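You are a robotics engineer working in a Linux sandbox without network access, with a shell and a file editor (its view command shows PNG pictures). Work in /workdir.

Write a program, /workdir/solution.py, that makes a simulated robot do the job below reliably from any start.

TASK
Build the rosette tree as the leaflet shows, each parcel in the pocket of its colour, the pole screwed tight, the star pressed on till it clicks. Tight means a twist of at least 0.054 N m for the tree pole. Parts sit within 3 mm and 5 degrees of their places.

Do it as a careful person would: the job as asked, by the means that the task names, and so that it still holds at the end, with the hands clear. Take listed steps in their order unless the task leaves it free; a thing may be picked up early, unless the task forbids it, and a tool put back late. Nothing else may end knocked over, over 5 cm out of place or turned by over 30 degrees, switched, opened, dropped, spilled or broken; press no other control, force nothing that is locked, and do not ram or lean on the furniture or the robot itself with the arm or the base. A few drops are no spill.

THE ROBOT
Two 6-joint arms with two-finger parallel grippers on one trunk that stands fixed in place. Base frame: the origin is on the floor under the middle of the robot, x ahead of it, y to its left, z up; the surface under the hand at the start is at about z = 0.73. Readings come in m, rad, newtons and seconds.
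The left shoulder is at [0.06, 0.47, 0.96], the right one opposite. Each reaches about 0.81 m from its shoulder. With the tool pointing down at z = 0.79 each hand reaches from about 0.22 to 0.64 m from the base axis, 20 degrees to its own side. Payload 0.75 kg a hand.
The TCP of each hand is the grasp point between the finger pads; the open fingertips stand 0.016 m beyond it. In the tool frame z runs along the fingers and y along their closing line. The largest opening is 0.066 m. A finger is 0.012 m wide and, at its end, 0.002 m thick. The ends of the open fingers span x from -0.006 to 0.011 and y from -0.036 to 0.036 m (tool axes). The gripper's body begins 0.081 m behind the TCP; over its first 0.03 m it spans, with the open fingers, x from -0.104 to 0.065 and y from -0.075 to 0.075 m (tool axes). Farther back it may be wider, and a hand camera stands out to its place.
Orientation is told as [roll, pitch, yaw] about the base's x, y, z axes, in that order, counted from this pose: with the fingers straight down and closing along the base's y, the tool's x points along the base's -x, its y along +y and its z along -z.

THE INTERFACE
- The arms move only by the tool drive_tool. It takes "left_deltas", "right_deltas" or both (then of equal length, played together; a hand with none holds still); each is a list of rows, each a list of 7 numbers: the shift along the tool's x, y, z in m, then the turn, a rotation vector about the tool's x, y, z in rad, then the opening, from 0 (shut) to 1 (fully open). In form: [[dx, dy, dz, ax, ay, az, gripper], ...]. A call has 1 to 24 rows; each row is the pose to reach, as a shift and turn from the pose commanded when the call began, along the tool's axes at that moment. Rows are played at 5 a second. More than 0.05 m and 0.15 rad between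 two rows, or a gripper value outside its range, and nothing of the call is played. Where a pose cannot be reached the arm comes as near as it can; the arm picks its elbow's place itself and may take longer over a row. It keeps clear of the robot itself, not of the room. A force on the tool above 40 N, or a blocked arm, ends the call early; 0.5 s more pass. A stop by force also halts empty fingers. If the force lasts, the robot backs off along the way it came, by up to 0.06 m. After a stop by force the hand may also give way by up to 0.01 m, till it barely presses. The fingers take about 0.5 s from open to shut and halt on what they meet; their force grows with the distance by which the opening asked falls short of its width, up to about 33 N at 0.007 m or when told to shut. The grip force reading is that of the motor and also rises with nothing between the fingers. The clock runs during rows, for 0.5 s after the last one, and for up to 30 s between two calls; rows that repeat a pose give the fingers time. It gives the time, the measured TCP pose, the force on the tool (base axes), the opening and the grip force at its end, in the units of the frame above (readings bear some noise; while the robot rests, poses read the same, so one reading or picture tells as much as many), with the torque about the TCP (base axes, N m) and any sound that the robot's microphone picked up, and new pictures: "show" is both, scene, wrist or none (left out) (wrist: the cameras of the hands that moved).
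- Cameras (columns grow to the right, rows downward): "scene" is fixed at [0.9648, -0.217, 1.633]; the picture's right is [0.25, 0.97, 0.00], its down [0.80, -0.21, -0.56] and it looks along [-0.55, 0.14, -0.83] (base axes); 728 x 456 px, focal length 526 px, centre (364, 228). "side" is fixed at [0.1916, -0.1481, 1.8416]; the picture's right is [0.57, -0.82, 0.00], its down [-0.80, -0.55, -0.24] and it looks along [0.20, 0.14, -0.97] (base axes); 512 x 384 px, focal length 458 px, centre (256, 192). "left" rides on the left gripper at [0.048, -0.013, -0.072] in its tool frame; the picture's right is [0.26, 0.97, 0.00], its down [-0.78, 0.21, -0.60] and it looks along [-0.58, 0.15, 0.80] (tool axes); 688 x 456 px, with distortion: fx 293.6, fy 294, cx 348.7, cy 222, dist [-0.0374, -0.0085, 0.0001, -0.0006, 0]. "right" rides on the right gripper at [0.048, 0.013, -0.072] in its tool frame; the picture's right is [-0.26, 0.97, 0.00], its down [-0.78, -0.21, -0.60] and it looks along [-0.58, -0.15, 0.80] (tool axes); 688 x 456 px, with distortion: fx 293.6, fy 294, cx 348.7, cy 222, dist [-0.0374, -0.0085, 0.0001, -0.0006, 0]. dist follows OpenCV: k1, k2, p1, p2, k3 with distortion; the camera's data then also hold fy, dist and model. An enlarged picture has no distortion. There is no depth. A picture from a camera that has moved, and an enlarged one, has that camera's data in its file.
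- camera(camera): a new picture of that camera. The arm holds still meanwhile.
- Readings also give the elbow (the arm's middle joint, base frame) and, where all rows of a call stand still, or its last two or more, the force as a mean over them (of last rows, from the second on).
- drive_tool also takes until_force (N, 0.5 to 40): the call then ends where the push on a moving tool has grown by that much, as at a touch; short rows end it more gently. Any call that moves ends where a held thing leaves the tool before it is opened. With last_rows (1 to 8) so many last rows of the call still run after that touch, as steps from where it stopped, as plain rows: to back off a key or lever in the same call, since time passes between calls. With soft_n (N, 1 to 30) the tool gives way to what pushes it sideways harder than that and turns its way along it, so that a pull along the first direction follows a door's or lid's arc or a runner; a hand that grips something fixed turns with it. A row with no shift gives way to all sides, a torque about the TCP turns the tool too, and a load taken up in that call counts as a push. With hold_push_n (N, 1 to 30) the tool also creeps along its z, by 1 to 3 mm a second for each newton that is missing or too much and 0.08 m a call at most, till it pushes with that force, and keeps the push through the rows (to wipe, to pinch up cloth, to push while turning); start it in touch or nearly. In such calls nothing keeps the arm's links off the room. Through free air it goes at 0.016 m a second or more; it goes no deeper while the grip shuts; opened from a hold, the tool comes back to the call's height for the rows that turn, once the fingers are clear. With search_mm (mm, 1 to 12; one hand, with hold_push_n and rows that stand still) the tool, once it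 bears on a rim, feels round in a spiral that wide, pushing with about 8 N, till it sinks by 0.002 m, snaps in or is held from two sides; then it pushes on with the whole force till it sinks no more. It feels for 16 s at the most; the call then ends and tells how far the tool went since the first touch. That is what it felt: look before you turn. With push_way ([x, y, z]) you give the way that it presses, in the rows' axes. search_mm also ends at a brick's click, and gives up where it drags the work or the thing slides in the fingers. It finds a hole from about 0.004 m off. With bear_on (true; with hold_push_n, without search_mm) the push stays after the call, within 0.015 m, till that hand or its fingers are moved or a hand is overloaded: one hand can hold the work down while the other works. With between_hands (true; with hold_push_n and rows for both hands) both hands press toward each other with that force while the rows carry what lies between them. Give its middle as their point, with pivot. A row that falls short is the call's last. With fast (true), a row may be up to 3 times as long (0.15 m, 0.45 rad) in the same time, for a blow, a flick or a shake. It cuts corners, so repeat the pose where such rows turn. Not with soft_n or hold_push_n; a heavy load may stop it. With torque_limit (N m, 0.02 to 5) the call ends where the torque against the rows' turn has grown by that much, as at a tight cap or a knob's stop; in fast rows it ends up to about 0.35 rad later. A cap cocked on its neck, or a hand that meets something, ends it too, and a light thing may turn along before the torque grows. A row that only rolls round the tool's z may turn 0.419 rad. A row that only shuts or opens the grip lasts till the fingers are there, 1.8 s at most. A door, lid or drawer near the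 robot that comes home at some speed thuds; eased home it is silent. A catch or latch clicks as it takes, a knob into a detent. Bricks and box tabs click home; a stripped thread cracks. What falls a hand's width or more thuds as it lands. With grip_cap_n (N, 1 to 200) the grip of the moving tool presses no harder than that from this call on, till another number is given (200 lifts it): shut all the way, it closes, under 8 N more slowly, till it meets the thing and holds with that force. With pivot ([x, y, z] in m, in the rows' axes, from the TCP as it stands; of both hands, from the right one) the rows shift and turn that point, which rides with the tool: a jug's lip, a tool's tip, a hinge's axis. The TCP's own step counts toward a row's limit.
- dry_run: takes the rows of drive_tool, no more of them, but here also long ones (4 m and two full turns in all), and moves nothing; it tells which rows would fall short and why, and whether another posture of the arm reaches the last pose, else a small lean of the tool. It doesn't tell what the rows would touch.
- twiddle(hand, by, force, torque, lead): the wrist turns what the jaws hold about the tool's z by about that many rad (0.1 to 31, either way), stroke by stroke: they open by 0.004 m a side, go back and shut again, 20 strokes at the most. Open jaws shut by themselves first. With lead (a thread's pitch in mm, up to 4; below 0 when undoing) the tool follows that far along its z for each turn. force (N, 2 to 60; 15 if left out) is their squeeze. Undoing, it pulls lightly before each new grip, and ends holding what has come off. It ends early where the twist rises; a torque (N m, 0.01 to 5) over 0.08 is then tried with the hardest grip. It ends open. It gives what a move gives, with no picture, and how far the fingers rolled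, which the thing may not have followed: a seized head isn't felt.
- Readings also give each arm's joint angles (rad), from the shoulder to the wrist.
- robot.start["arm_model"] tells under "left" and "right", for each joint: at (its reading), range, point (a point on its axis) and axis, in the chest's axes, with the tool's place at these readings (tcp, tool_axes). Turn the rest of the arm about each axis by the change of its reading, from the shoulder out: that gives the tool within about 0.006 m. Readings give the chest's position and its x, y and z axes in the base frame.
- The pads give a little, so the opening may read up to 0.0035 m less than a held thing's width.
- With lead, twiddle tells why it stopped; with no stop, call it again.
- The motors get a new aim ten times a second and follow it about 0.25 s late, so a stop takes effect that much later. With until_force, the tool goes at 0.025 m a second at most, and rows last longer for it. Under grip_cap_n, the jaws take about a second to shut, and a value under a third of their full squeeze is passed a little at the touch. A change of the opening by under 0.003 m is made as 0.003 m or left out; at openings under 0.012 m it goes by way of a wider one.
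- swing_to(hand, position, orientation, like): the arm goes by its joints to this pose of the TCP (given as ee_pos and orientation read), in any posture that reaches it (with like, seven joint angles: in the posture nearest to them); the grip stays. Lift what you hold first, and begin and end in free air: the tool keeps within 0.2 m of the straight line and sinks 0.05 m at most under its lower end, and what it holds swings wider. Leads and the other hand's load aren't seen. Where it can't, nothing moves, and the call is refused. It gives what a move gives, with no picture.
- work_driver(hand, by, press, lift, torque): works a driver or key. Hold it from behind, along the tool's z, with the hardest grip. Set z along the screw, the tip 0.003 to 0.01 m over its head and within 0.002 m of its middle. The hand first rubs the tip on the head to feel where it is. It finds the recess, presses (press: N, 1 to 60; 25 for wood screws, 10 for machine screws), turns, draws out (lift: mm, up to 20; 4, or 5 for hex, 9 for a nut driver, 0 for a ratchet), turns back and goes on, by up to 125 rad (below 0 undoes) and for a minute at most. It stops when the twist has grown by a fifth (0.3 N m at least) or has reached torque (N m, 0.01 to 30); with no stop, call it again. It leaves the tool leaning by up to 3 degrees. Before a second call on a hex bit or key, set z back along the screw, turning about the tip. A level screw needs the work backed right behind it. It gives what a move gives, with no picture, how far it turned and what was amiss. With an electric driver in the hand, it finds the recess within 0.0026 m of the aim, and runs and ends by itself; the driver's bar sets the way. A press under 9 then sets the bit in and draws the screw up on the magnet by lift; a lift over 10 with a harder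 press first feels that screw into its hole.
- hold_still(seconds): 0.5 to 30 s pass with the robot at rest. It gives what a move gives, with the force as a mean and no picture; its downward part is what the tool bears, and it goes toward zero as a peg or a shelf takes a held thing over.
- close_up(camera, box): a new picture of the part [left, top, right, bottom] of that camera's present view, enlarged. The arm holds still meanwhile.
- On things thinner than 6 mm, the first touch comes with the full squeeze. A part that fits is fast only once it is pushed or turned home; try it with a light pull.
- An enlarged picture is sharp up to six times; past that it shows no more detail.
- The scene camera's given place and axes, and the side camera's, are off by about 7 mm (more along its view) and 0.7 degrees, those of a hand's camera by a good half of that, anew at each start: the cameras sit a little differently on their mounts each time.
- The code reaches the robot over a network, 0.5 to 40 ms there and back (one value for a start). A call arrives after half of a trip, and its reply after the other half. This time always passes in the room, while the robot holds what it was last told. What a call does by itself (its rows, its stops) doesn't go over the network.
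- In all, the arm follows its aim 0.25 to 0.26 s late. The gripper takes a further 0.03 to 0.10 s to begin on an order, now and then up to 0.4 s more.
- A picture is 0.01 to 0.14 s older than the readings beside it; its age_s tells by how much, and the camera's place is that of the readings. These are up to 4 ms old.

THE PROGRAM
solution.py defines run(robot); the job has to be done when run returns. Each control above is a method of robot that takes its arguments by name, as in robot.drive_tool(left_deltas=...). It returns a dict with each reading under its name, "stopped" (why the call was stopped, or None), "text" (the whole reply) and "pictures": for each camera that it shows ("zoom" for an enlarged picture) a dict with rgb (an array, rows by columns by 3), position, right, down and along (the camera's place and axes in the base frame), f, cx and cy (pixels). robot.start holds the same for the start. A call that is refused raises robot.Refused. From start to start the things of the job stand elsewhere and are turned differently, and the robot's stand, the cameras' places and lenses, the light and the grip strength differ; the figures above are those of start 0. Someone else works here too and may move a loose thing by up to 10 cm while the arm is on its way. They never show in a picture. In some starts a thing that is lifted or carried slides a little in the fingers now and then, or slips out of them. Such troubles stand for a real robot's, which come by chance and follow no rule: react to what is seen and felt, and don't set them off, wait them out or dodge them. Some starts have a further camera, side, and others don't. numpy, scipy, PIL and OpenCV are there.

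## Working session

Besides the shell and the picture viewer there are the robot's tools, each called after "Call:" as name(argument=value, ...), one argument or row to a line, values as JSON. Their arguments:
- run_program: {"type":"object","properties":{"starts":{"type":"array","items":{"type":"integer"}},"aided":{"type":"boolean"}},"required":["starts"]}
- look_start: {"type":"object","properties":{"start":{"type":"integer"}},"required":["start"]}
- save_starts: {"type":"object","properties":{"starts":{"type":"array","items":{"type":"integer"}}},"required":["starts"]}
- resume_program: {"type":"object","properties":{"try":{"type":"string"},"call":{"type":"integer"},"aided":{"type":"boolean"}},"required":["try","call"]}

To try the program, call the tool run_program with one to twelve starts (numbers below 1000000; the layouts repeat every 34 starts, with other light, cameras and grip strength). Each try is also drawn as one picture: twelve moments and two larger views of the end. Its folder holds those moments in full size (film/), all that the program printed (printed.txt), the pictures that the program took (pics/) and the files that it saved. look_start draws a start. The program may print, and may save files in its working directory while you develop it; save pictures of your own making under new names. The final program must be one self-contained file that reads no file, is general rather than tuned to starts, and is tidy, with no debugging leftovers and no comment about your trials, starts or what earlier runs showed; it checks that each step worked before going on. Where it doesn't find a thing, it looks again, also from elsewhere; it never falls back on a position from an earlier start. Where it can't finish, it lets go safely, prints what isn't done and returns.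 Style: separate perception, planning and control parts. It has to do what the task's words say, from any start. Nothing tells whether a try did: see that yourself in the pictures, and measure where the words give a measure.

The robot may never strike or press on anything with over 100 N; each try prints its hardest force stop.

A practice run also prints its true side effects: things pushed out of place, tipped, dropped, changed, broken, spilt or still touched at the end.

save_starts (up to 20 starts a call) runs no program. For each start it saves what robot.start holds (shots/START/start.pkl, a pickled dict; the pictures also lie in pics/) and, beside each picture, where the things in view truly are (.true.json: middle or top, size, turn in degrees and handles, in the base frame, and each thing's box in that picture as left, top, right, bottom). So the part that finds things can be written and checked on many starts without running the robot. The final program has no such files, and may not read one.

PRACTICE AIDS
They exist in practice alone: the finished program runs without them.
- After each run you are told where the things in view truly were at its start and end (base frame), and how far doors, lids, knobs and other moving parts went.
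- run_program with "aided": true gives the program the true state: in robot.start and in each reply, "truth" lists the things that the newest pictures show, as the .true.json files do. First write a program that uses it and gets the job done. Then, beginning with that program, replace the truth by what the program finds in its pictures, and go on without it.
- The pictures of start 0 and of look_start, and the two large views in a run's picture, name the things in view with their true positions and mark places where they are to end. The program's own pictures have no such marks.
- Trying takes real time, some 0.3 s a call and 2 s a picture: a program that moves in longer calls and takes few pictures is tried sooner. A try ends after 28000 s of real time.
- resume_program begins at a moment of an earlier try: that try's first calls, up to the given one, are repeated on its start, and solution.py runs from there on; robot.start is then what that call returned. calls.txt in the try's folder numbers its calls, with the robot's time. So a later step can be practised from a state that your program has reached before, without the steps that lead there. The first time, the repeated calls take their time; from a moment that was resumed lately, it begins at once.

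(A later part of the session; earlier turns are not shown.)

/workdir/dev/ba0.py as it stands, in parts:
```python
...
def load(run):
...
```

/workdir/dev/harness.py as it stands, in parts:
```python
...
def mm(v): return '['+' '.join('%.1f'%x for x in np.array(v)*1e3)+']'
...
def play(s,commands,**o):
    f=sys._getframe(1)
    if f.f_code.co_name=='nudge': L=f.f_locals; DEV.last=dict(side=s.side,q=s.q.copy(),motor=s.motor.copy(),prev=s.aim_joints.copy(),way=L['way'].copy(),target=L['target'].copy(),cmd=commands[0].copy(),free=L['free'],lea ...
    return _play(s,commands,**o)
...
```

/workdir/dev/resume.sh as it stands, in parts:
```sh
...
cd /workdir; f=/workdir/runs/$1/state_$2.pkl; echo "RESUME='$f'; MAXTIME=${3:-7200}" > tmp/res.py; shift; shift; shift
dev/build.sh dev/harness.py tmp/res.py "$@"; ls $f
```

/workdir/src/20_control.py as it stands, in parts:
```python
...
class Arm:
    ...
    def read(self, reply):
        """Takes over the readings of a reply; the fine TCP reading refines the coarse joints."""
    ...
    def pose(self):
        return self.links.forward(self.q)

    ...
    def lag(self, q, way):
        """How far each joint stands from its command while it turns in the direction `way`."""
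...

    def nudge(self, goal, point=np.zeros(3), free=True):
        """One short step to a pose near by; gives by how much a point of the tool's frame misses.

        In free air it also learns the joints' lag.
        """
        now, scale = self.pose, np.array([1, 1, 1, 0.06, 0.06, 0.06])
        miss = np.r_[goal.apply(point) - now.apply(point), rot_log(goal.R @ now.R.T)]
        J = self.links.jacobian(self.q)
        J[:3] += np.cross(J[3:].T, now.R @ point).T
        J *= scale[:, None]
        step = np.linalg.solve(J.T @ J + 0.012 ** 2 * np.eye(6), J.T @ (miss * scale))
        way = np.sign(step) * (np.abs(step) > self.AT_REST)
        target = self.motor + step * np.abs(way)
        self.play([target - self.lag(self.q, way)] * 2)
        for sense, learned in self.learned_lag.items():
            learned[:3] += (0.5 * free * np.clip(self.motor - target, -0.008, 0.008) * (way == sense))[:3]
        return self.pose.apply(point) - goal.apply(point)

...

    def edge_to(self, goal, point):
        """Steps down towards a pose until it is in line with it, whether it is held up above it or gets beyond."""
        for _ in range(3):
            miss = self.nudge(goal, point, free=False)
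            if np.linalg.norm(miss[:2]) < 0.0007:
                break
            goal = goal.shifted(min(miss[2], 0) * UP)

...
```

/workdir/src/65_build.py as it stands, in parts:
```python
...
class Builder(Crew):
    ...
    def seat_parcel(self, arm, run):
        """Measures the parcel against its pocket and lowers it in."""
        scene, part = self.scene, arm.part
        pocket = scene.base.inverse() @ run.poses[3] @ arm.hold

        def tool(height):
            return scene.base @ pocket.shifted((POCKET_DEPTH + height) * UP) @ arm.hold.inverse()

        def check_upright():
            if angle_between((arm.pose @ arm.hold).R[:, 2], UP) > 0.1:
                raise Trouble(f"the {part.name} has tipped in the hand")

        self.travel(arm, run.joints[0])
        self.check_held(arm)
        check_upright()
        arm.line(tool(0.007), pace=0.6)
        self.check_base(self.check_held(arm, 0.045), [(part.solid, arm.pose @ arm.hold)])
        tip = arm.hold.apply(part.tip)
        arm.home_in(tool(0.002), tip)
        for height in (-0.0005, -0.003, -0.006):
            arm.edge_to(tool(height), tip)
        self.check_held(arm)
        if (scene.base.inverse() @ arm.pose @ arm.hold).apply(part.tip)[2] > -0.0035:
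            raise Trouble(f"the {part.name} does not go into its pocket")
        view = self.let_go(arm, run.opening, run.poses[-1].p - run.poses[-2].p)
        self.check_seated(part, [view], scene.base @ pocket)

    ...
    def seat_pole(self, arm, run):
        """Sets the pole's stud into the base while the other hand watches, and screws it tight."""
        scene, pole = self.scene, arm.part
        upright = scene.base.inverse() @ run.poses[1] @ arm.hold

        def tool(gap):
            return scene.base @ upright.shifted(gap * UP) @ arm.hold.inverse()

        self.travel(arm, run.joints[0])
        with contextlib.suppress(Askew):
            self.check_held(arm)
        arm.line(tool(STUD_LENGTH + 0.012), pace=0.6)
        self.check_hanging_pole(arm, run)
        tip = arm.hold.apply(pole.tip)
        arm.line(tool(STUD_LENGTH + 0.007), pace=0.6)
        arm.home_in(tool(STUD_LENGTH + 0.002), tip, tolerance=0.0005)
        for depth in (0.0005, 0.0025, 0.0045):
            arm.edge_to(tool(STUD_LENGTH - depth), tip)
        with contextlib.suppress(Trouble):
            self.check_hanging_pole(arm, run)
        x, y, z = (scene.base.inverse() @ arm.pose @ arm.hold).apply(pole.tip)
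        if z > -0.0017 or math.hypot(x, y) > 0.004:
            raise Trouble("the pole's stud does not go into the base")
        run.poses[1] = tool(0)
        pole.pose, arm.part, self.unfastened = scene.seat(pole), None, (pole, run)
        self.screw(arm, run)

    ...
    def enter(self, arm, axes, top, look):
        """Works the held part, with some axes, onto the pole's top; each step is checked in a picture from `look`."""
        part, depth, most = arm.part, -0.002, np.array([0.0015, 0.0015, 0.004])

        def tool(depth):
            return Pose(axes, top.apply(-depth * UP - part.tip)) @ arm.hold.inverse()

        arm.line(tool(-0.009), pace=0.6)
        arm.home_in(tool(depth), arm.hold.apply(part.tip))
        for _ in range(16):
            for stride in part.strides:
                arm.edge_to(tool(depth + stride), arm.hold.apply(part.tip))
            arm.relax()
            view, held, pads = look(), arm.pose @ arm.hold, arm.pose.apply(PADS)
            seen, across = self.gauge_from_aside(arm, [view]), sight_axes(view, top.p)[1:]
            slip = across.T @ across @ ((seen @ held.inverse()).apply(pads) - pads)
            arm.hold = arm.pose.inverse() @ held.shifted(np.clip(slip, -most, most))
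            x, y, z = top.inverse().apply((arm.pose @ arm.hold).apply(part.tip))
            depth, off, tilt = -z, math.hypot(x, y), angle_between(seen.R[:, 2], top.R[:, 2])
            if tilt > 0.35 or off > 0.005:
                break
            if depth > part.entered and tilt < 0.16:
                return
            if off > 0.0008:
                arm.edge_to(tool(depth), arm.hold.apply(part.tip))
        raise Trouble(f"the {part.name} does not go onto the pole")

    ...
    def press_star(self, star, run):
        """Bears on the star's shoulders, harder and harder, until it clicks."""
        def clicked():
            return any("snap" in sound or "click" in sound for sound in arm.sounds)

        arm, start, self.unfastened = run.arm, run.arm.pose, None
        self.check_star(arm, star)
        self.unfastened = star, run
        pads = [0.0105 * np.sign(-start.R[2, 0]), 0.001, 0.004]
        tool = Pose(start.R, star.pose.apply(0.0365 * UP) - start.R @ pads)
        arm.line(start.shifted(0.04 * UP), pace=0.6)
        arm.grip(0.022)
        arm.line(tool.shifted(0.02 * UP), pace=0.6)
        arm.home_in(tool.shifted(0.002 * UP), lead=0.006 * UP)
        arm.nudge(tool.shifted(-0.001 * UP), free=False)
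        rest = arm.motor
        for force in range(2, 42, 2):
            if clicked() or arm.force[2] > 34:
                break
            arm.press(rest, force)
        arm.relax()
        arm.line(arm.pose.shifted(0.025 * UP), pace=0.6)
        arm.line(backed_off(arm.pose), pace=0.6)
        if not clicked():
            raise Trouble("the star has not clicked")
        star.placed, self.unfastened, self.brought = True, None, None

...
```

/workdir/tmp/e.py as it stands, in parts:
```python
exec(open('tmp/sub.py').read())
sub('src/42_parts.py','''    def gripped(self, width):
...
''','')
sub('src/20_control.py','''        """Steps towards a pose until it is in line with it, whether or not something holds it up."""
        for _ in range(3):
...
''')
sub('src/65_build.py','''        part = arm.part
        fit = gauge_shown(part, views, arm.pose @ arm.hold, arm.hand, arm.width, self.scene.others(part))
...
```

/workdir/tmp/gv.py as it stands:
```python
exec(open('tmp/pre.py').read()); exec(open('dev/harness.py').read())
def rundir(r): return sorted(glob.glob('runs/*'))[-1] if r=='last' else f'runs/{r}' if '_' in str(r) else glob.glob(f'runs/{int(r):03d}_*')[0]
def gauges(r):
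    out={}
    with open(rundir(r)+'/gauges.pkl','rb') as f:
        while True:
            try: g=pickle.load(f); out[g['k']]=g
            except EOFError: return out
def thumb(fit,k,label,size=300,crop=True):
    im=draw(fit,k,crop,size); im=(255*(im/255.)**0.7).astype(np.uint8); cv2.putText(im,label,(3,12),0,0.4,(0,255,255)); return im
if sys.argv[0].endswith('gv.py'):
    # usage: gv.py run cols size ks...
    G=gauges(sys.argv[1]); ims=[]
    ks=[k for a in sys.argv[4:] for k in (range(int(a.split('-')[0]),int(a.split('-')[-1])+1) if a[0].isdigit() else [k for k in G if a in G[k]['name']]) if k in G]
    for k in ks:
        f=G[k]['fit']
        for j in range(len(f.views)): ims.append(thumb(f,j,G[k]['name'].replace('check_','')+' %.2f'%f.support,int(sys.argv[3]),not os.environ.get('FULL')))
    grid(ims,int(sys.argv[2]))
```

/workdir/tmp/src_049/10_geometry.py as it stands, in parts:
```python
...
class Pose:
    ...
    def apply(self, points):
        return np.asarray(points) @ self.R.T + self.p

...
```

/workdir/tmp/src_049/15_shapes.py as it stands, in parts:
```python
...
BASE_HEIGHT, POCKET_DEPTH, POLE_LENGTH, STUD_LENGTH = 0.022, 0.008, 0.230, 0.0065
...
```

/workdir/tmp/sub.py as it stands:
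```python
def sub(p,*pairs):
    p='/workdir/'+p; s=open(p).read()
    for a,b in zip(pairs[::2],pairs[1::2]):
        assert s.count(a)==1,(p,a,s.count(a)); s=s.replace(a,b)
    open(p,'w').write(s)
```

```bash
cd /workdir && cat > tmp/nl.py <<'P'
exec(open('tmp/gv.py').read())
def nudges(r):
    out=[]
    with open(rundir(r)+'/nudges.pkl','rb') as f:
        while True:
            try: out.append(pickle.load(f))
            except EOFError: return out
P
python3 - <<'P'
exec(open('tmp/nl.py').read())
N=nudges('049_start52')
for d in N:
    if 1575<=d['n']<=1602 or d['n'] in(1653,1662) or 1720<d['n']<1732:
        print(d['n'],d['side'][0],d['who'][:6],int(d['free']),'q',np.round(d['q'],2),'L+',mm(d['learned'][1][:3]),'L-',mm(d['learned'][-1][:3]),'step',mm((d['target']-d['motor'])[:3]),'cmd-m',mm((d['cmd']-d['motor'])[:3]),'moved',mm((d['after']-d['motor'])[:3]))
for r in sorted(glob.glob('runs/04[89]_*')):
    N=nudges(r[5:]); A=np.array([np.r_[d['learned'][1][:3],d['learned'][-1][:3]] for d in N])*1e3
    print(r[5:],'min',A.min(0).round(),'max',A.max(0).round())
P
```

```text
1594 r home_i 1 q [ 0.87  0.72  0.94 -0.59  0.55  0.7 ] L+ [-2.0 -4.7 -0.7] L- [0.5 -1.3 9.5] step [1.5 4.0 5.2] cmd-m [6.7 1.7 4.9] moved [6.6 6.7 10.7]
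1595 r home_i 1 q [ 0.87  0.73  0.95 -0.61  0.54  0.71] L+ [0.6 -3.3 2.0] L- [0.5 -1.3 9.5] step [-4.7 -2.3 0.8] cmd-m [-7.6 -55.0 -2.2] moved [-3.3 -7.2 10.1]
1596 r home_i 1 q [ 0.87  0.72  0.96 -0.62  0.53  0.73] L+ [0.6 -3.3 6.0] L- [1.1 -3.7 9.5] step [-1.2 4.6 -3.8] cmd-m [-4.8 0.9 -25.6] moved [-0.7 2.9 -7.1]
1597 r home_i 1 q [ 0.87  0.72  0.95 -0.62  0.53  0.73] L+ [0.6 -4.2 6.0] L- [1.4 -3.7 7.8] step [-0.5 2.1 2.2] cmd-m [-4.3 -0.7 -4.9] moved [-0.1 3.3 4.0]
1598 r home_i 1 q [ 0.87  0.73  0.96 -0.61  0.53  0.72] L+ [0.6 -3.6 6.9] L- [1.6 -3.7 7.8] step [-0.7 -1.2 -2.0] cmd-m [-4.7 -51.5 -22.2] moved [-2.1 -1.3 -7.3]
1599 r home_i 1 q [ 0.87  0.73  0.95 -0.61  0.53  0.71] L+ [0.6 -3.6 6.9] L- [0.9 -3.8 5.2] step [1.3 0.5 3.9] cmd-m [4.0 -3.0 -4.1] moved [1.2 1.7 14.5]
1600 r home_i 1 q [ 0.87  0.73  0.96 -0.62  0.52  0.73] L+ [0.5 -3.0 10.9] L- [0.9 -3.8 5.2] step [0.4 -2.3 -7.0] cmd-m [3.1 -52.5 -24.6] moved [1.4 -1.8 -16.3]
1601 r edge_t 0 q [ 0.87  0.73  0.95 -0.61  0.54  0.72] L+ [1.0 -3.0 10.9] L- [0.9 -3.5 1.2] step [-1.3 2.9 10.5] cmd-m [-4.7 -1.1 -1.4] moved [-2.8 2.4 1.9]
1602 r edge_t 0 q [ 0.87  0.73  0.95 -0.62  0.52  0.73] L+ [1.0 -3.0 10.9] L- [0.9 -3.5 1.2] step [1.6 0.0 10.6] cmd-m [3.9 -27.3 -1.4] moved [-0.5 0.4 2.8]
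1653 r edge_t 0 q [ 0.87  0.73  0.89 -0.55  0.58  0.65] L+ [1.0 -3.0 10.9] L- [0.9 -3.5 1.2] step [1.8 -6.9 25.9] cmd-m [4.0 -57.6 13.9] moved [2.5 -0.3 -0.6]
1662 r edge_t 0 q [ 0.87  0.72  0.89 -0.55  0.58  0.65] L+ [1.0 -3.0 10.9] L- [0.9 -3.5 1.2] step [1.1 -4.4 24.9] cmd-m [3.4 -55.0 12.9] moved [0.2 -0.5 0.3]
1723 r home_i 1 q [ 0.7   0.73  0.91  0.56  0.57 -0.65] L+ [1.0 -3.0 10.9] L- [0.9 -3.5 1.2] step [1.1 -1.8 18.8] cmd-m [3.4 -52.4 6.8] moved [0.1 -0.4 3.8]
1724 r home_i 1 q [ 0.7   0.73  0.91  0.57  0.56 -0.66] L+ [0.4 -3.0 6.9] L- [0.9 -2.8 1.2] step [0.8 -0.9 20.6] cmd-m [3.5 -52.2 12.6] moved [0.0 -0.3 0.0]
1725 r home_i 1 q [ 0.7   0.73  0.91  0.56  0.56 -0.66] L+ [0.1 -3.0 2.9] L- [0.9 -2.5 1.2] step [1.0 0.0 22.6] cmd-m [4.2 -27.8 18.6] moved [0.9 0.4 9.1]
1726 r home_i 1 q [ 0.7   0.73  0.92  0.57  0.55 -0.67] L+ [-0.0 -3.0 -1.1] L- [0.9 -2.5 1.2] step [0.0 -0.7 15.0] cmd-m [-0.0 -52.3 15.0] moved [0.2 -0.5 3.4]
1727 r home_i 1 q [ 0.7   0.73  0.92  0.55  0.55 -0.65] L+ [-0.0 -3.0 -5.1] L- [0.9 -2.4 1.2] step [0.4 0.0 10.5] cmd-m [3.6 -27.9 14.5] moved [0.7 0.6 5.5]
1728 r home_i 1 q [ 0.7   0.73  0.93  0.56  0.55 -0.65] L+ [0.1 -3.0 -7.6] L- [0.9 -2.4 1.2] step [-0.4 -0.7 5.8] cmd-m [-3.7 -52.4 12.3] moved [-1.7 -0.3 4.7]
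1729 r home_i 1 q [ 0.7   0.73  0.93  0.56  0.55 -0.66] L+ [0.1 -3.0 -8.1] L- [0.3 -2.2 1.2] step [1.1 -0.8 2.3] cmd-m [4.2 -52.6 9.4] moved [2.4 -0.4 6.7]
1730 r edge_t 0 q [ 0.7   0.73  0.94  0.56  0.55 -0.66] L+ [0.8 -3.0 -5.9] L- [0.3 -2.0 1.2] step [-1.0 1.3 1.8] cmd-m [-3.6 -2.7 6.7] moved [-3.4 4.9 3.7]
048_start1 min [-4. -7. -5. -3. -5. -7.] max [ 2.  4.  7.  2.  6. 12.]
048_start10 min [ -2. -14.  -8.  -3.  -5.  -4.] max [ 3.  4.  6.  2.  2. 13.]
048_start11 min [-0. -7. -5. -2. -4. -4.] max [ 4.  4.  6.  2.  1. 10.]
048_start12 min [ -2.  -9. -12.  -2.  -4.  -2.] max [ 3.  4.  8.  7.  5. 12.]
048_start13 min [-1. -6. -5. -3. -4. -1.] max [ 3.  3.  6.  2.  2. 10.]
048_start14 min [ -6. -10.  -6.  -2.  -4.  -4.] max [ 3.  3.  5.  5.  3. 10.]
048_start36 min [ -2. -16. -12.  -2.  -5.  -6.] max [ 4.  5.  7.  3.  7. 13.]
048_start39 min [ -3. -13.  -5.  -2.  -4.  -3.] max [ 2.  4.  8.  3.  3. 10.]
048_start52 min [ -3. -10. -11.  -2.  -7. -10.] max [ 4.  6.  9.  2.  6. 15.]
048_start6 min [ -2. -15. -12.  -2.  -6.  -5.] max [ 5.  7.  5.  5.  5. 15.]
049_start1 min [ -2. -10.  -6.  -2.  -6.  -8.] max [ 4.  4.  7.  2.  4. 12.]
049_start12 min [ -2. -16.  -7.  -3.  -2.  -3.] max [ 4.  3.  6. 11.  6. 13.]
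049_start14 min [ -1. -11.  -8.  -5.  -4.  -3.] max [ 2.  3.  5.  3.  3. 11.]
049_start52 min [ -3.  -7. -15.  -1.  -7. -11.] max [ 4.  8. 11.  3.  4. 14.]
```

```bash
cd /workdir && python3 - <<'P'
exec(open('tmp/sub.py').read())
sub('src/20_control.py',
'''    def nudge(self, goal, point=np.zeros(3), free=True):
        """One short step to a pose near by; gives by how much a point of the tool's frame misses.

        In free air it also learns the joints' lag.
        """
''','''    def nudge(self, goal, point=np.zeros(3), floor=-np.inf):
        """One short step to a pose near by; gives by how much a point of the tool's frame misses.

        While the point stays over the height `floor`, it is in free air, and the joints' lag is learned.
        """
''',
'''        for sense, learned in self.learned_lag.items():
''','''        free = self.pose.apply(point)[2] > floor
        for sense, learned in self.learned_lag.items():
''',
'''    def edge_to(self, goal, point):
        """Steps down towards a pose until it is in line with it, whether it is held up above it or gets beyond."""
        for _ in range(3):
            miss = self.nudge(goal, point, free=False)
            if np.linalg.norm(miss[:2]) < 0.0007:
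                break
''','''    def edge_to(self, goal, point, rim):
        """Steps down until it is in line with a pose, whether the point is held up at the height `rim` or gets beyond."""
        floor = rim + 0.0012
        for count in range(6):
            miss = self.nudge(goal, point, floor)
            if np.linalg.norm(miss[:2]) < 0.0007 or (count >= 2 and self.pose.apply(point)[2] < floor):
                break
''')
sub('src/65_build.py',
'arm.edge_to(tool(height), tip)','arm.edge_to(tool(height), tip, scene.base.p[2])',
'arm.edge_to(tool(STUD_LENGTH - depth), tip)','arm.edge_to(tool(STUD_LENGTH - depth), tip, scene.base.p[2])',
'arm.edge_to(tool(depth + stride), arm.hold.apply(part.tip))','arm.edge_to(tool(depth + stride), arm.hold.apply(part.tip), top.p[2])',
'arm.edge_to(tool(depth), arm.hold.apply(part.tip))','arm.edge_to(tool(depth), arm.hold.apply(part.tip), top.p[2])',
'depth, off, tilt = -z, math.hypot','depth, off, tilt = max(-z, -0.002), math.hypot',
'free=False','floor=np.inf')
sub('dev/harness.py',"free=L['free']","free=L['floor']")
P
dev/build.sh dev/harness.py; sed -n '/def nudge/,/def press/p' src/20_control.py
```

```text
    def nudge(self, goal, point=np.zeros(3), floor=-np.inf):
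        """One short step to a pose near by; gives by how much a point of the tool's frame misses.

        While the point stays over the height `floor`, it is in free air, and the joints' lag is learned.
        """
        now, scale = self.pose, np.array([1, 1, 1, 0.06, 0.06, 0.06])
        miss = np.r_[goal.apply(point) - now.apply(point), rot_log(goal.R @ now.R.T)]
        J = self.links.jacobian(self.q)
        J[:3] += np.cross(J[3:].T, now.R @ point).T
        J *= scale[:, None]
        step = np.linalg.solve(J.T @ J + 0.012 ** 2 * np.eye(6), J.T @ (miss * scale))
        way = np.sign(step) * (np.abs(step) > self.AT_REST)
        target = self.motor + step * np.abs(way)
        self.play([target - self.lag(self.q, way)] * 2)
        free = self.pose.apply(point)[2] > floor
        for sense, learned in self.learned_lag.items():
            learned[:3] += (0.5 * free * np.clip(self.motor - target, -0.008, 0.008) * (way == sense))[:3]
        return self.pose.apply(point) - goal.apply(point)

    def home_in(self, goal, point=np.zeros(3), lead=0.003 * UP, tolerance=0.0006):
        """Comes to a pose in shrinking steps from one side, until it is there within the tolerance."""
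        for share in (1, 0.4, 0, 0, 0, 0, 0):
            miss = self.nudge(goal.shifted(share * lead), point)
            if not share and np.linalg.norm(miss * [1, 1, 0.6]) < tolerance:
                break

    def edge_to(self, goal, point, rim):
        """Steps down until it is in line with a pose, whether the point is held up at the height `rim` or gets beyond."""
        floor = rim + 0.0012
        for count in range(6):
            miss = self.nudge(goal, point, floor)
            if np.linalg.norm(miss[:2]) < 0.0007 or (count >= 2 and self.pose.apply(point)[2] < floor):
                break
            goal = goal.shifted(min(miss[2], 0) * UP)

    def press(self, rest, force):
```

Call:
run_program(
  starts=[18,6,4,7],
)

```text
start 18: the program ran to its end; ended at 1980 s after 1596 calls; force stops 0; side effects: none; picture: runs/054_start18/film.png
truly, at the start (base frame, m): red toy parcel middle [0.354, -0.067, 0.751], turned -88.0 degrees; blue toy parcel middle [0.42, 0.133, 0.751], turned 157.0 degrees; red toy parcel middle [0.376, 0.042, 0.751], turned -147.0 degrees; blue toy parcel middle [0.458, -0.041, 0.751], turned 131.0 degrees; tree trunk middle [0.625, 0.15, 0.764], turned 153.0 degrees; giant green rosette middle [0.718, 0.347, 0.751], turned 161.0 degrees; red spacer bead middle [0.419, 0.304, 0.744], turned -75.0 degrees; huge cream rosette middle [0.638, -0.302, 0.751], turned -2.0 degrees; red spacer bead middle [0.459, 0.26, 0.744], turned -50.0 degrees; large green rosette middle [0.542, -0.117, 0.75], turned -90.0 degrees; red spacer bead middle [0.567, 0.369, 0.744], turned -82.0 degrees; medium cream rosette middle [0.54, 0.282, 0.75], turned 78.0 degrees; red spacer bead middle [0.364, 0.127, 0.744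], turned 170.0 degrees; small green rosette middle [0.491, -0.336, 0.746], turned -178.0 degrees; red spacer bead middle [0.478, 0.068, 0.744], turned -60.0 degrees; little cream rosette middle [0.433, 0.446, 0.74], turned -126.0 degrees
truly, at the end (base frame, m): red toy parcel middle [0.537, 0.076, 0.765], turned -1.0 degrees; blue toy parcel middle [0.607, 0.075, 0.765], turned -91.0 degrees; red toy parcel middle [0.606, 0.004, 0.765], turned -91.0 degrees; blue toy parcel middle [0.536, 0.005, 0.765], turned 179.0 degrees; tree trunk middle [0.571, 0.04, 0.786], turned -126.0 degrees; giant green rosette middle [0.572, 0.04, 0.814], turned 106.0 degrees; huge cream rosette middle [0.571, 0.04, 0.839], turned 58.0 degrees; large green rosette middle [0.571, 0.04, 0.864], turned -138.0 degrees; red spacer bead middle [0.572, 0.04, 0.905], turned -149.0 degrees; medium cream rosette middle [0.572, 0.04, 0.889], turned 52.0 degrees; red spacer bead middle [0.571, 0.04, 0.88], turned -175.0 degrees; small green rosette middle [0.572, 0.04, 0.914], turned -173.0 degrees; red spacer bead middle [0.571, 0.04, 0.955], turned -109.0 degrees; little cream rosette middle [0.571, 0.04, 0.94], turned -175.0 degrees; tiny green rosette middle [0.571, 0.04, 0.965], turned 164.0 degrees; tree pole middle [0.572, 0.04, 0.872], turned -23.0 degrees
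The tree is built.
calls 1579 real 3118s

start 6: the program ran to its end; ended at 2940 s after 2748 calls; force stops 0; side effects: tr star on the floor; picture: runs/054_start6/film.png
truly, at the start (base frame, m): red toy parcel middle [0.413, -0.203, 0.751], turned -59.0 degrees; blue toy parcel middle [0.379, -0.14, 0.751], turned 172.0 degrees; red toy parcel middle [0.325, -0.133, 0.751], turned 25.0 degrees; blue toy parcel middle [0.345, -0.203, 0.751], turned -112.0 degrees; tree trunk middle [0.62, -0.057, 0.764], turned -116.0 degrees; giant green rosette middle [0.611, 0.173, 0.751], turned -107.0 degrees; red spacer bead middle [0.443, 0.131, 0.744], turned 127.0 degrees; huge cream rosette middle [0.504, -0.478, 0.751], turned 0.0 degrees; red spacer bead middle [0.384, 0.17, 0.744], turned 82.0 degrees; large green rosette middle [0.498, -0.331, 0.75], turned 127.0 degrees; red spacer bead middle [0.316, 0.179, 0.744], turned 52.0 degrees; medium cream rosette middle [0.492, -0.01, 0.75], turned -90.0 degrees; red spacer bead middle [0.392, -0.056, 0.744], turned -126.0 degrees; small green rosette middle [0.391, -0.501, 0.75], turned -91.0 degrees; red spacer bead middle [0.616, -0.112, 0.744], turned 28.0 degrees; little cream rosette middle [0.459, 0.214, 0.745], turned -73.0 degrees
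truly, at the end (base frame, m): red toy parcel middle [0.487, -0.124, 0.765], turned 179.0 degrees; blue toy parcel middle [0.558, -0.125, 0.765], turned 179.0 degrees; red toy parcel middle [0.557, -0.196, 0.765], turned -91.0 degrees; blue toy parcel middle [0.486, -0.195, 0.765], turned -91.0 degrees; tree trunk middle [0.522, -0.159, 0.786], turned -81.0 degrees; giant green rosette middle [0.522, -0.16, 0.814], turned 173.0 degrees; red spacer bead middle [0.522, -0.16, 0.93], turned 140.0 degrees; huge cream rosette middle [0.522, -0.159, 0.839], turned 80.0 degrees; red spacer bead middle [0.522, -0.16, 0.955], turned 99.0 degrees; large green rosette middle [0.521, -0.16, 0.864], turned 173.0 degrees; red spacer bead middle [0.522, -0.16, 0.905], turned 38.0 degrees; medium cream rosette middle [0.522, -0.159, 0.889], turned -54.0 degrees; red spacer bead middle [0.522, -0.159, 0.831], turned -98.0 degrees; small green rosette middle [0.522, -0.16, 0.914], turned -26.0 degrees; red spacer bead middle [0.522, -0.16, 0.855], turned 128.0 degrees; little cream rosette middle [0.522, -0.16, 0.94], turned -164.0 degrees
#626 T: the giant green rosette is not in the hand
#1584 ['heard: thud']
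#1585 T: the gold star is not in the hand
#1594 T: the gold star is not where it was seen
#1694 T: there is no way to bring the gold star
#1702 T: the gold star is not where it was seen
#1786 T: there is no way to bring the gold star
#1794 T: the gold star is not where it was seen
#1876 T: there is no way to bring the gold star
#1884 T: the gold star is not where it was seen
#1984 T: there is no way to bring the gold star
#1992 T: the gold star is not where it was seen
#2092 T: there is no way to bring the gold star
#2100 T: the gold star is not where it was seen
#2194 T: there is no way to bring the gold star
#2202 T: the gold star is not where it was seen
#2302 T: there is no way to bring the gold star
#2310 T: the gold star is not where it was seen
#2410 T: there is no way to bring the gold star
#2418 T: the gold star is not where it was seen
#2516 T: there is no way to bring the gold star
#2524 T: the gold star is not where it was seen
#2624 T: there is no way to bring the gold star
#2632 T: the gold star is not where it was seen
#2732 T: there is no way to bring the gold star
ABORT
calls 2732 real 3722s

start 4: the program ran to its end; ended at 1916 s after 1529 calls; force stops 0; side effects: none; picture: runs/054_start4/film.png
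truly, at the start (base frame, m): red toy parcel middle [0.278, -0.178, 0.751], turned -133.0 degrees; blue toy parcel middle [0.282, -0.124, 0.751], turned 13.0 degrees; red toy parcel middle [0.378, -0.165, 0.751], turned -109.0 degrees; blue toy parcel middle [0.321, -0.228, 0.751], turned 67.0 degrees; tree trunk middle [0.63, 0.119, 0.764], turned 156.0 degrees; giant green rosette middle [0.532, 0.102, 0.751], turned -90.0 degrees; red spacer bead middle [0.298, 0.171, 0.744], turned -7.0 degrees; huge cream rosette middle [0.564, -0.487, 0.751], turned -60.0 degrees; red spacer bead middle [0.366, 0.246, 0.735], turned 133.0 degrees; large green rosette middle [0.442, -0.317, 0.75], turned -90.0 degrees; red spacer bead middle [0.35, 0.047, 0.744], turned 17.0 degrees; medium cream rosette middle [0.442, -0.01, 0.75], turned -90.0 degrees; red spacer bead middle [0.325, -0.112, 0.744], turned 172.0 degrees; small green rosette middle [0.299, -0.425, 0.75], turned -74.0 degrees; red spacer bead middle [0.367, -0.037, 0.744], turned 31.0 degrees; little cream rosette middle [0.373, 0.136, 0.749], turned 147.0 degrees
truly, at the end (base frame, m): red toy parcel middle [0.507, -0.195, 0.765], turned 89.0 degrees; blue toy parcel middle [0.436, -0.195, 0.765], turned -91.0 degrees; red toy parcel middle [0.437, -0.123, 0.765], turned -91.0 degrees; blue toy parcel middle [0.508, -0.124, 0.765], turned 89.0 degrees; tree trunk middle [0.473, -0.159, 0.786], turned 71.0 degrees; giant green rosette middle [0.472, -0.159, 0.814], turned -159.0 degrees; red spacer bead middle [0.472, -0.159, 0.93], turned -74.0 degrees; huge cream rosette middle [0.472, -0.16, 0.839], turned -66.0 degrees; red spacer bead middle [0.473, -0.159, 0.955], turned 37.0 degrees; large green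 rosette middle [0.472, -0.159, 0.864], turned -112.0 degrees; red spacer bead middle [0.472, -0.159, 0.88], turned 10.0 degrees; medium cream rosette middle [0.472, -0.159, 0.889], turned -92.0 degrees; red spacer bead middle [0.472, -0.16, 0.831], turned 113.0 degrees; small green rosette middle [0.472, -0.159, 0.914], turned -95.0 degrees; red spacer bead middle [0.472, -0.159, 0.905], turned 43.0 degrees; little cream rosette middle [0.472, -0.159, 0.94], turned 84.0 degrees
The tree is built.
calls 1505 real 3059s

start 7: the program ran to its end; ended at 1911 s after 1576 calls; force stops 0; side effects: none; picture: runs/054_start7/film.png
truly, at the start (base frame, m): red toy parcel middle [0.366, -0.262, 0.751], turned -96.0 degrees; blue toy parcel middle [0.3, -0.115, 0.751], turned 164.0 degrees; red toy parcel middle [0.422, -0.169, 0.751], turned -17.0 degrees; blue toy parcel middle [0.573, -0.392, 0.751], turned 177.0 degrees; tree trunk middle [0.617, -0.148, 0.764], turned 73.0 degrees; giant green rosette middle [0.605, 0.131, 0.751], turned -115.0 degrees; red spacer bead middle [0.429, 0.144, 0.74], turned 167.0 degrees; huge cream rosette middle [0.609, -0.564, 0.75], turned 175.0 degrees; red spacer bead middle [0.358, 0.132, 0.744], turned -113.0 degrees; large green rosette middle [0.492, -0.367, 0.75], turned -90.0 degrees; red spacer bead middle [0.378, 0.053, 0.744], turned -9.0 degrees; medium cream rosette middle [0.492, -0.06, 0.75], turned -90.0 degrees; red spacer bead middle [0.361, -0.219, 0.744], turned -117.0 degrees; small green rosette middle [0.424, -0.566, 0.748], turned -87.0 degrees; red spacer bead middle [0.39, -0.098, 0.744], turned -127.0 degrees; little cream rosette middle [0.447, 0.08, 0.749], turned -90.0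 degrees
truly, at the end (base frame, m): red toy parcel middle [0.487, -0.174, 0.765], turned 179.0 degrees; blue toy parcel middle [0.486, -0.245, 0.765], turned 179.0 degrees; red toy parcel middle [0.557, -0.246, 0.765], turned -1.0 degrees; blue toy parcel middle [0.558, -0.175, 0.765], turned 179.0 degrees; tree trunk middle [0.522, -0.209, 0.786], turned 114.0 degrees; giant green rosette middle [0.522, -0.21, 0.814], turned 157.0 degrees; huge cream rosette middle [0.522, -0.209, 0.839], turned 159.0 degrees; large green rosette middle [0.522, -0.21, 0.864], turned -113.0 degrees; red spacer bead middle [0.522, -0.21, 0.93], turned -100.0 degrees; medium cream rosette middle [0.522, -0.21, 0.889], turned -93.0 degrees; red spacer bead middle [0.522, -0.21, 0.905], turned -127.0 degrees; small green rosette middle [0.522, -0.21, 0.914], turned -67.0 degrees; red spacer bead middle [0.522, -0.21, 0.831], turned -158.0 degrees; little cream rosette middle [0.522, -0.21, 0.94], turned -160.0 degrees; red spacer bead middle [0.522, -0.21, 0.88], turned -160.0 degrees; tiny green rosette middle [0.522, -0.21, 0.965], turned 72.0 degrees
NO TWIN
#468 T: the right arm did not get there: out of reach
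#1230 T: the red bead is not where it was seen
The tree is built.
calls 1560 real 2968s
```

```bash
cd /workdir; ls; wc -l src/*; ls runs | tail; cat tmp/lg.sh
```

```text
__pycache__
data
dev
pics
runs
shots
solution.py
src
start0
tmp
    17 src/00_header.py
   147 src/10_geometry.py
   184 src/15_shapes.py
   281 src/20_control.py
   148 src/30_views.py
   139 src/35_fit.py
   105 src/40_map.py
   254 src/42_parts.py
   159 src/45_finder.py
   135 src/47_gauge.py
   120 src/50_plan.py
    65 src/52_sights.py
   196 src/55_choose.py
   168 src/60_crew.py
   444 src/65_build.py
  2562 total
049_start14
049_start52
050_start14
051_start14
052_start14
053_start14
054_start18
054_start4
054_start6
054_start7
#!/bin/bash
# usage: lg.sh run_startS from to [n=include nudges]
awk -v a=$2 -v b=$3 '{n=substr($1,2)+0} /^#/ && n>=a && n<=b' /workdir/runs/$1/log.txt | { [ -n "$4" ] && cat || grep -v nudge; } | sed -E 's/^(#[0-9]+) [0-9]+s +/\1 /; s/check_//; s/ +/ /g' | cut -c1-120
```

```bash
cd /workdir; tmp/lg.sh 054_start6 1500 1620 200
```

```text
#1501 nudge [0.4 -0.7 0.5] step [8.1 29.2 -5.1 3.8 -16.0 -5.1] err [-1.5 -2.1 -0.1 1.3 1.0 -3.6]
#1503 g194 lying tiny_green_rosette n2 sup 0.58 d [0.8 -0.2 0.1] [0.0 0.1 -1.1]
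#1504 nudge [-1.1 -0.4 -0.7] step [15.2 18.9 -3.4 32.2 -12.1 3.2] err [0.5 1.9 2.1 2.9 -1.0 -0.4]
#1505 nudge [-0.6 -0.3 -0.9] step [3.1 9.5 -3.5 6.6 -9.1 -4.8] err [0.2 7.0 1.7 4.2 -9.7 -0.2]
#1506 nudge [-1.4 0.1 -0.4] step [0.7 1.5 -2.5 0.0 1.1 -3.4] err [-0.6 -0.9 2.2 -3.9 3.3 0.5]
#1507 nudge [-0.7 -0.2 -0.4] step [0.3 0.7 -2.3 2.9 -2.7 0.0] err [0.5 -0.0 1.2 1.5 1.9 -0.2]
#1510 grip 0.0178 0.8
#1511 DELIVER tiny green rosette 5
#1517 g195 held tiny_green_rosette n1 sup 0.77 d [0.6 -0.9 0.2] [-0.0 0.0 -0.0]
#1526 g196 bearings POLE_TOP n1 sup 0.88 d [-0.5 -3.3 -0.5] [0.1 -0.1 0.0]
#1526 g197 bearings POLE_TOP n1 sup 0.87 d [-1.0 -0.9 -1.0] [0.1 0.0 -0.0]
#1526 g198 watch_entry tiny_green_rosette n1 sup 0.85 d [2.5 -2.9 0.9] [-0.4 -0.3 -0.3]
#1526 g199 watch_entry tiny_green_rosette n1 sup 0.82 d [4.1 0.4 1.4] [-0.1 -0.5 2.5]
#1526 adopt shift [-1.5 -1.4 -1.1]
#1528 nudge [1.3 0.6 -0.5] step [1.3 3.1 8.3 -0.8 -4.4 0.0] err [1.3 4.6 -5.4 -7.4 -0.4 3.4]
#1529 nudge [0.5 0.3 -0.0] step [-0.7 -2.9 8.8 7.1 -4.4 -3.8] err [0.6 2.3 -4.2 -4.4 2.8 5.5]
#1530 nudge [0.3 -0.0 0.3] step [-0.5 -1.3 6.8 5.8 -6.2 -7.1] err [0.4 1.3 -4.1 -5.8 4.1 7.3]
#1531 nudge [-0.5 -0.7 -0.9] step [0.0 1.5 9.9 8.6 -11.8 -10.8] err [0.4 -1.9 5.6 -2.9 -4.0 2.3]
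#1532 nudge [-0.2 -0.2 0.4] step [-0.6 2.2 -2.2 6.7 0.0 -6.4] err [-0.4 -1.8 1.8 1.8 -1.8 -2.9]
#1534 g200 enter tiny_green_rosette n1 sup 0.84 d [3.3 -1.8 0.2] [1.0 -0.0 1.1]
#1534 ENTRY depth 0.7 off 0.5 tilt 1 slip [-0.0 -0.4 0.7]
#1535 nudge [-0.5 -0.5 -0.2] step [0.8 4.8 2.4 1.9 -5.2 0.0] err [-2.4 -2.4 5.8 13.0 -3.2 -15.9]
#1536 nudge [0.6 -0.1 1.4] step [1.5 2.3 -4.0 -7.1 1.1 8.8] err [-1.2 -0.4 -3.8 0.9 3.6 -5.2]
#1538 g201 enter tiny_green_rosette n1 sup 0.86 d [2.2 -0.9 -0.8] [1.0 0.5 1.5]
#1538 ENTRY depth 2.8 off 0.6 tilt 1 slip [-0.0 0.1 -0.4]
#1539 nudge [0.1 0.1 -3.4] step [1.5 1.5 7.3 -1.8 -8.1 6.3] err [1.7 4.6 3.2 -5.5 -6.1 3.5]
#1541 g202 enter tiny_green_rosette n1 sup 0.85 d [-0.6 0.4 0.3] [-0.6 0.5 0.4]
#1541 ENTRY depth 7.6 off 1.0 tilt 1 slip [0.1 0.1 0.2]
#1542 nudge [0.9 -0.3 -1.0] step [-1.2 -2.9 5.1 2.0 -3.7 -1.2] err [-1.3 2.8 -0.7 1.4 -2.0 -3.4]
#1543 nudge [0.6 -0.2 -0.7] step [1.2 -2.0 3.1 1.3 -1.2 0.0] err [0.2 1.8 -0.5 -4.4 -1.8 4.5]
#1544 nudge [0.4 1.3 0.8] step [0.4 0.3 4.1 5.1 -3.4 -5.2] err [2.7 1.2 -3.6 -5.5 -1.2 7.4]
#1545 nudge [-0.2 -0.9 -0.9] step [-2.6 -1.3 3.8 5.0 0.0 -6.9] err [-1.9 1.6 -2.7 -1.8 9.3 2.6]
#1546 nudge [0.4 0.1 1.2] step [1.6 -0.5 3.8 4.1 -9.8 -5.2] err [0.3 -0.5 -2.9 -3.7 1.4 3.5]
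#1548 g203 enter tiny_green_rosette n1 sup 0.87 d [-0.8 0.4 -0.0] [-0.5 0.8 0.4]
#1548 ENTRY depth 9.8 off 0.9 tilt 1 slip [-0.0 0.1 -0.2]
#1549 nudge [-0.1 -0.4 -1.2] step [-0.6 -1.7 1.3 0.0 3.5 1.3] err [0.2 1.8 -0.4 -5.5 1.8 7.5]
#1550 nudge [-0.6 -0.7 -1.0] step [0.6 1.7 4.9 5.8 -8.5 -8.4] err [1.2 -2.2 7.1 -4.7 -7.0 3.6]
#1551 nudge [0.9 1.0 2.8] step [-1.1 2.9 -3.9 7.3 2.3 -6.5] err [-0.4 -0.4 -6.4 4.0 2.2 0.6]
#1552 nudge [-0.4 -0.9 -1.0] step [-0.3 0.6 6.1 -1.1 -1.2 -3.7] err [-0.9 -1.0 4.1 0.7 -1.4 -3.4]
#1554 g204 enter tiny_green_rosette n1 sup 0.87 d [-0.5 0.2 0.1] [0.3 -0.0 0.4]
#1554 ENTRY depth 15.1 off 1.5 tilt 0 slip [-0.0 -0.0 0.0]
#1560 g205 lying tiny_green_rosette n1 sup 0.77 d [-1.4 -0.2 -0.4] [0.3 -0.4 0.1]
#1560 ERRAND gold star right lean 1.4 cost 0.2 at [311.9 -348.7 746.9] 
#1566 g206 lying gold_star n1 sup 0.80 d [-0.2 1.6 0.7] [-0.6 0.8 0.2]
#1569 nudge [-1.5 -0.1 0.6] step [-3.3 19.7 0.9 0.0 -26.8 0.0] err [3.2 0.2 -0.7 -1.2 8.8 4.1]
#1571 g207 lying gold_star n2 sup 0.79 d [0.1 -0.1 0.1] [-0.2 -0.4 -0.0]
#1572 nudge [-0.9 -1.3 0.1] step [0.0 5.9 4.0 -9.0 -21.0 5.9] err [-1.6 -0.7 2.8 -1.5 1.7 2.0]
#1573 nudge [3.1 1.5 1.0] step [1.7 5.6 -2.4 0.0 -7.8 0.0] err [-1.3 0.8 -9.8 0.3 3.9 -1.4]
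#1574 nudge [2.6 1.1 1.5] step [1.2 2.8 9.3 0.0 -6.6 2.0] err [2.4 -3.2 -4.6 -8.1 0.5 6.0]
#1575 nudge [2.5 0.8 1.6] step [-2.0 3.0 5.0 6.7 -1.1 -4.8] err [-0.7 -4.9 -2.3 -3.2 -2.2 -4.9]
#1576 nudge [2.4 0.8 1.6] step [0.3 4.8 2.5 3.8 1.9 3.8] err [-0.3 -4.9 -2.2 -3.6 -2.2 -3.9]
#1577 nudge [0.9 0.5 1.7] step [0.0 4.9 2.2 3.6 2.1 3.9] err [1.8 -4.5 -1.3 -2.7 3.0 1.8]
#1578 nudge [0.8 0.3 1.6] step [-1.4 4.6 1.2 2.5 -2.8 -1.3] err [0.9 -4.4 -0.7 -2.5 2.7 0.8]
#1581 grip 0.0278 11.8
#1582 DELIVER gold star 5
#1585 TROUBLE the gold star is not in the hand
#1585 RECOVER
#1594 g208 lying gold_star n2 sup 0.18 d [7.1 1.2 0.6] [15.1 -15.3 -1.5]
#1594 TROUBLE the gold star is not where it was seen
```

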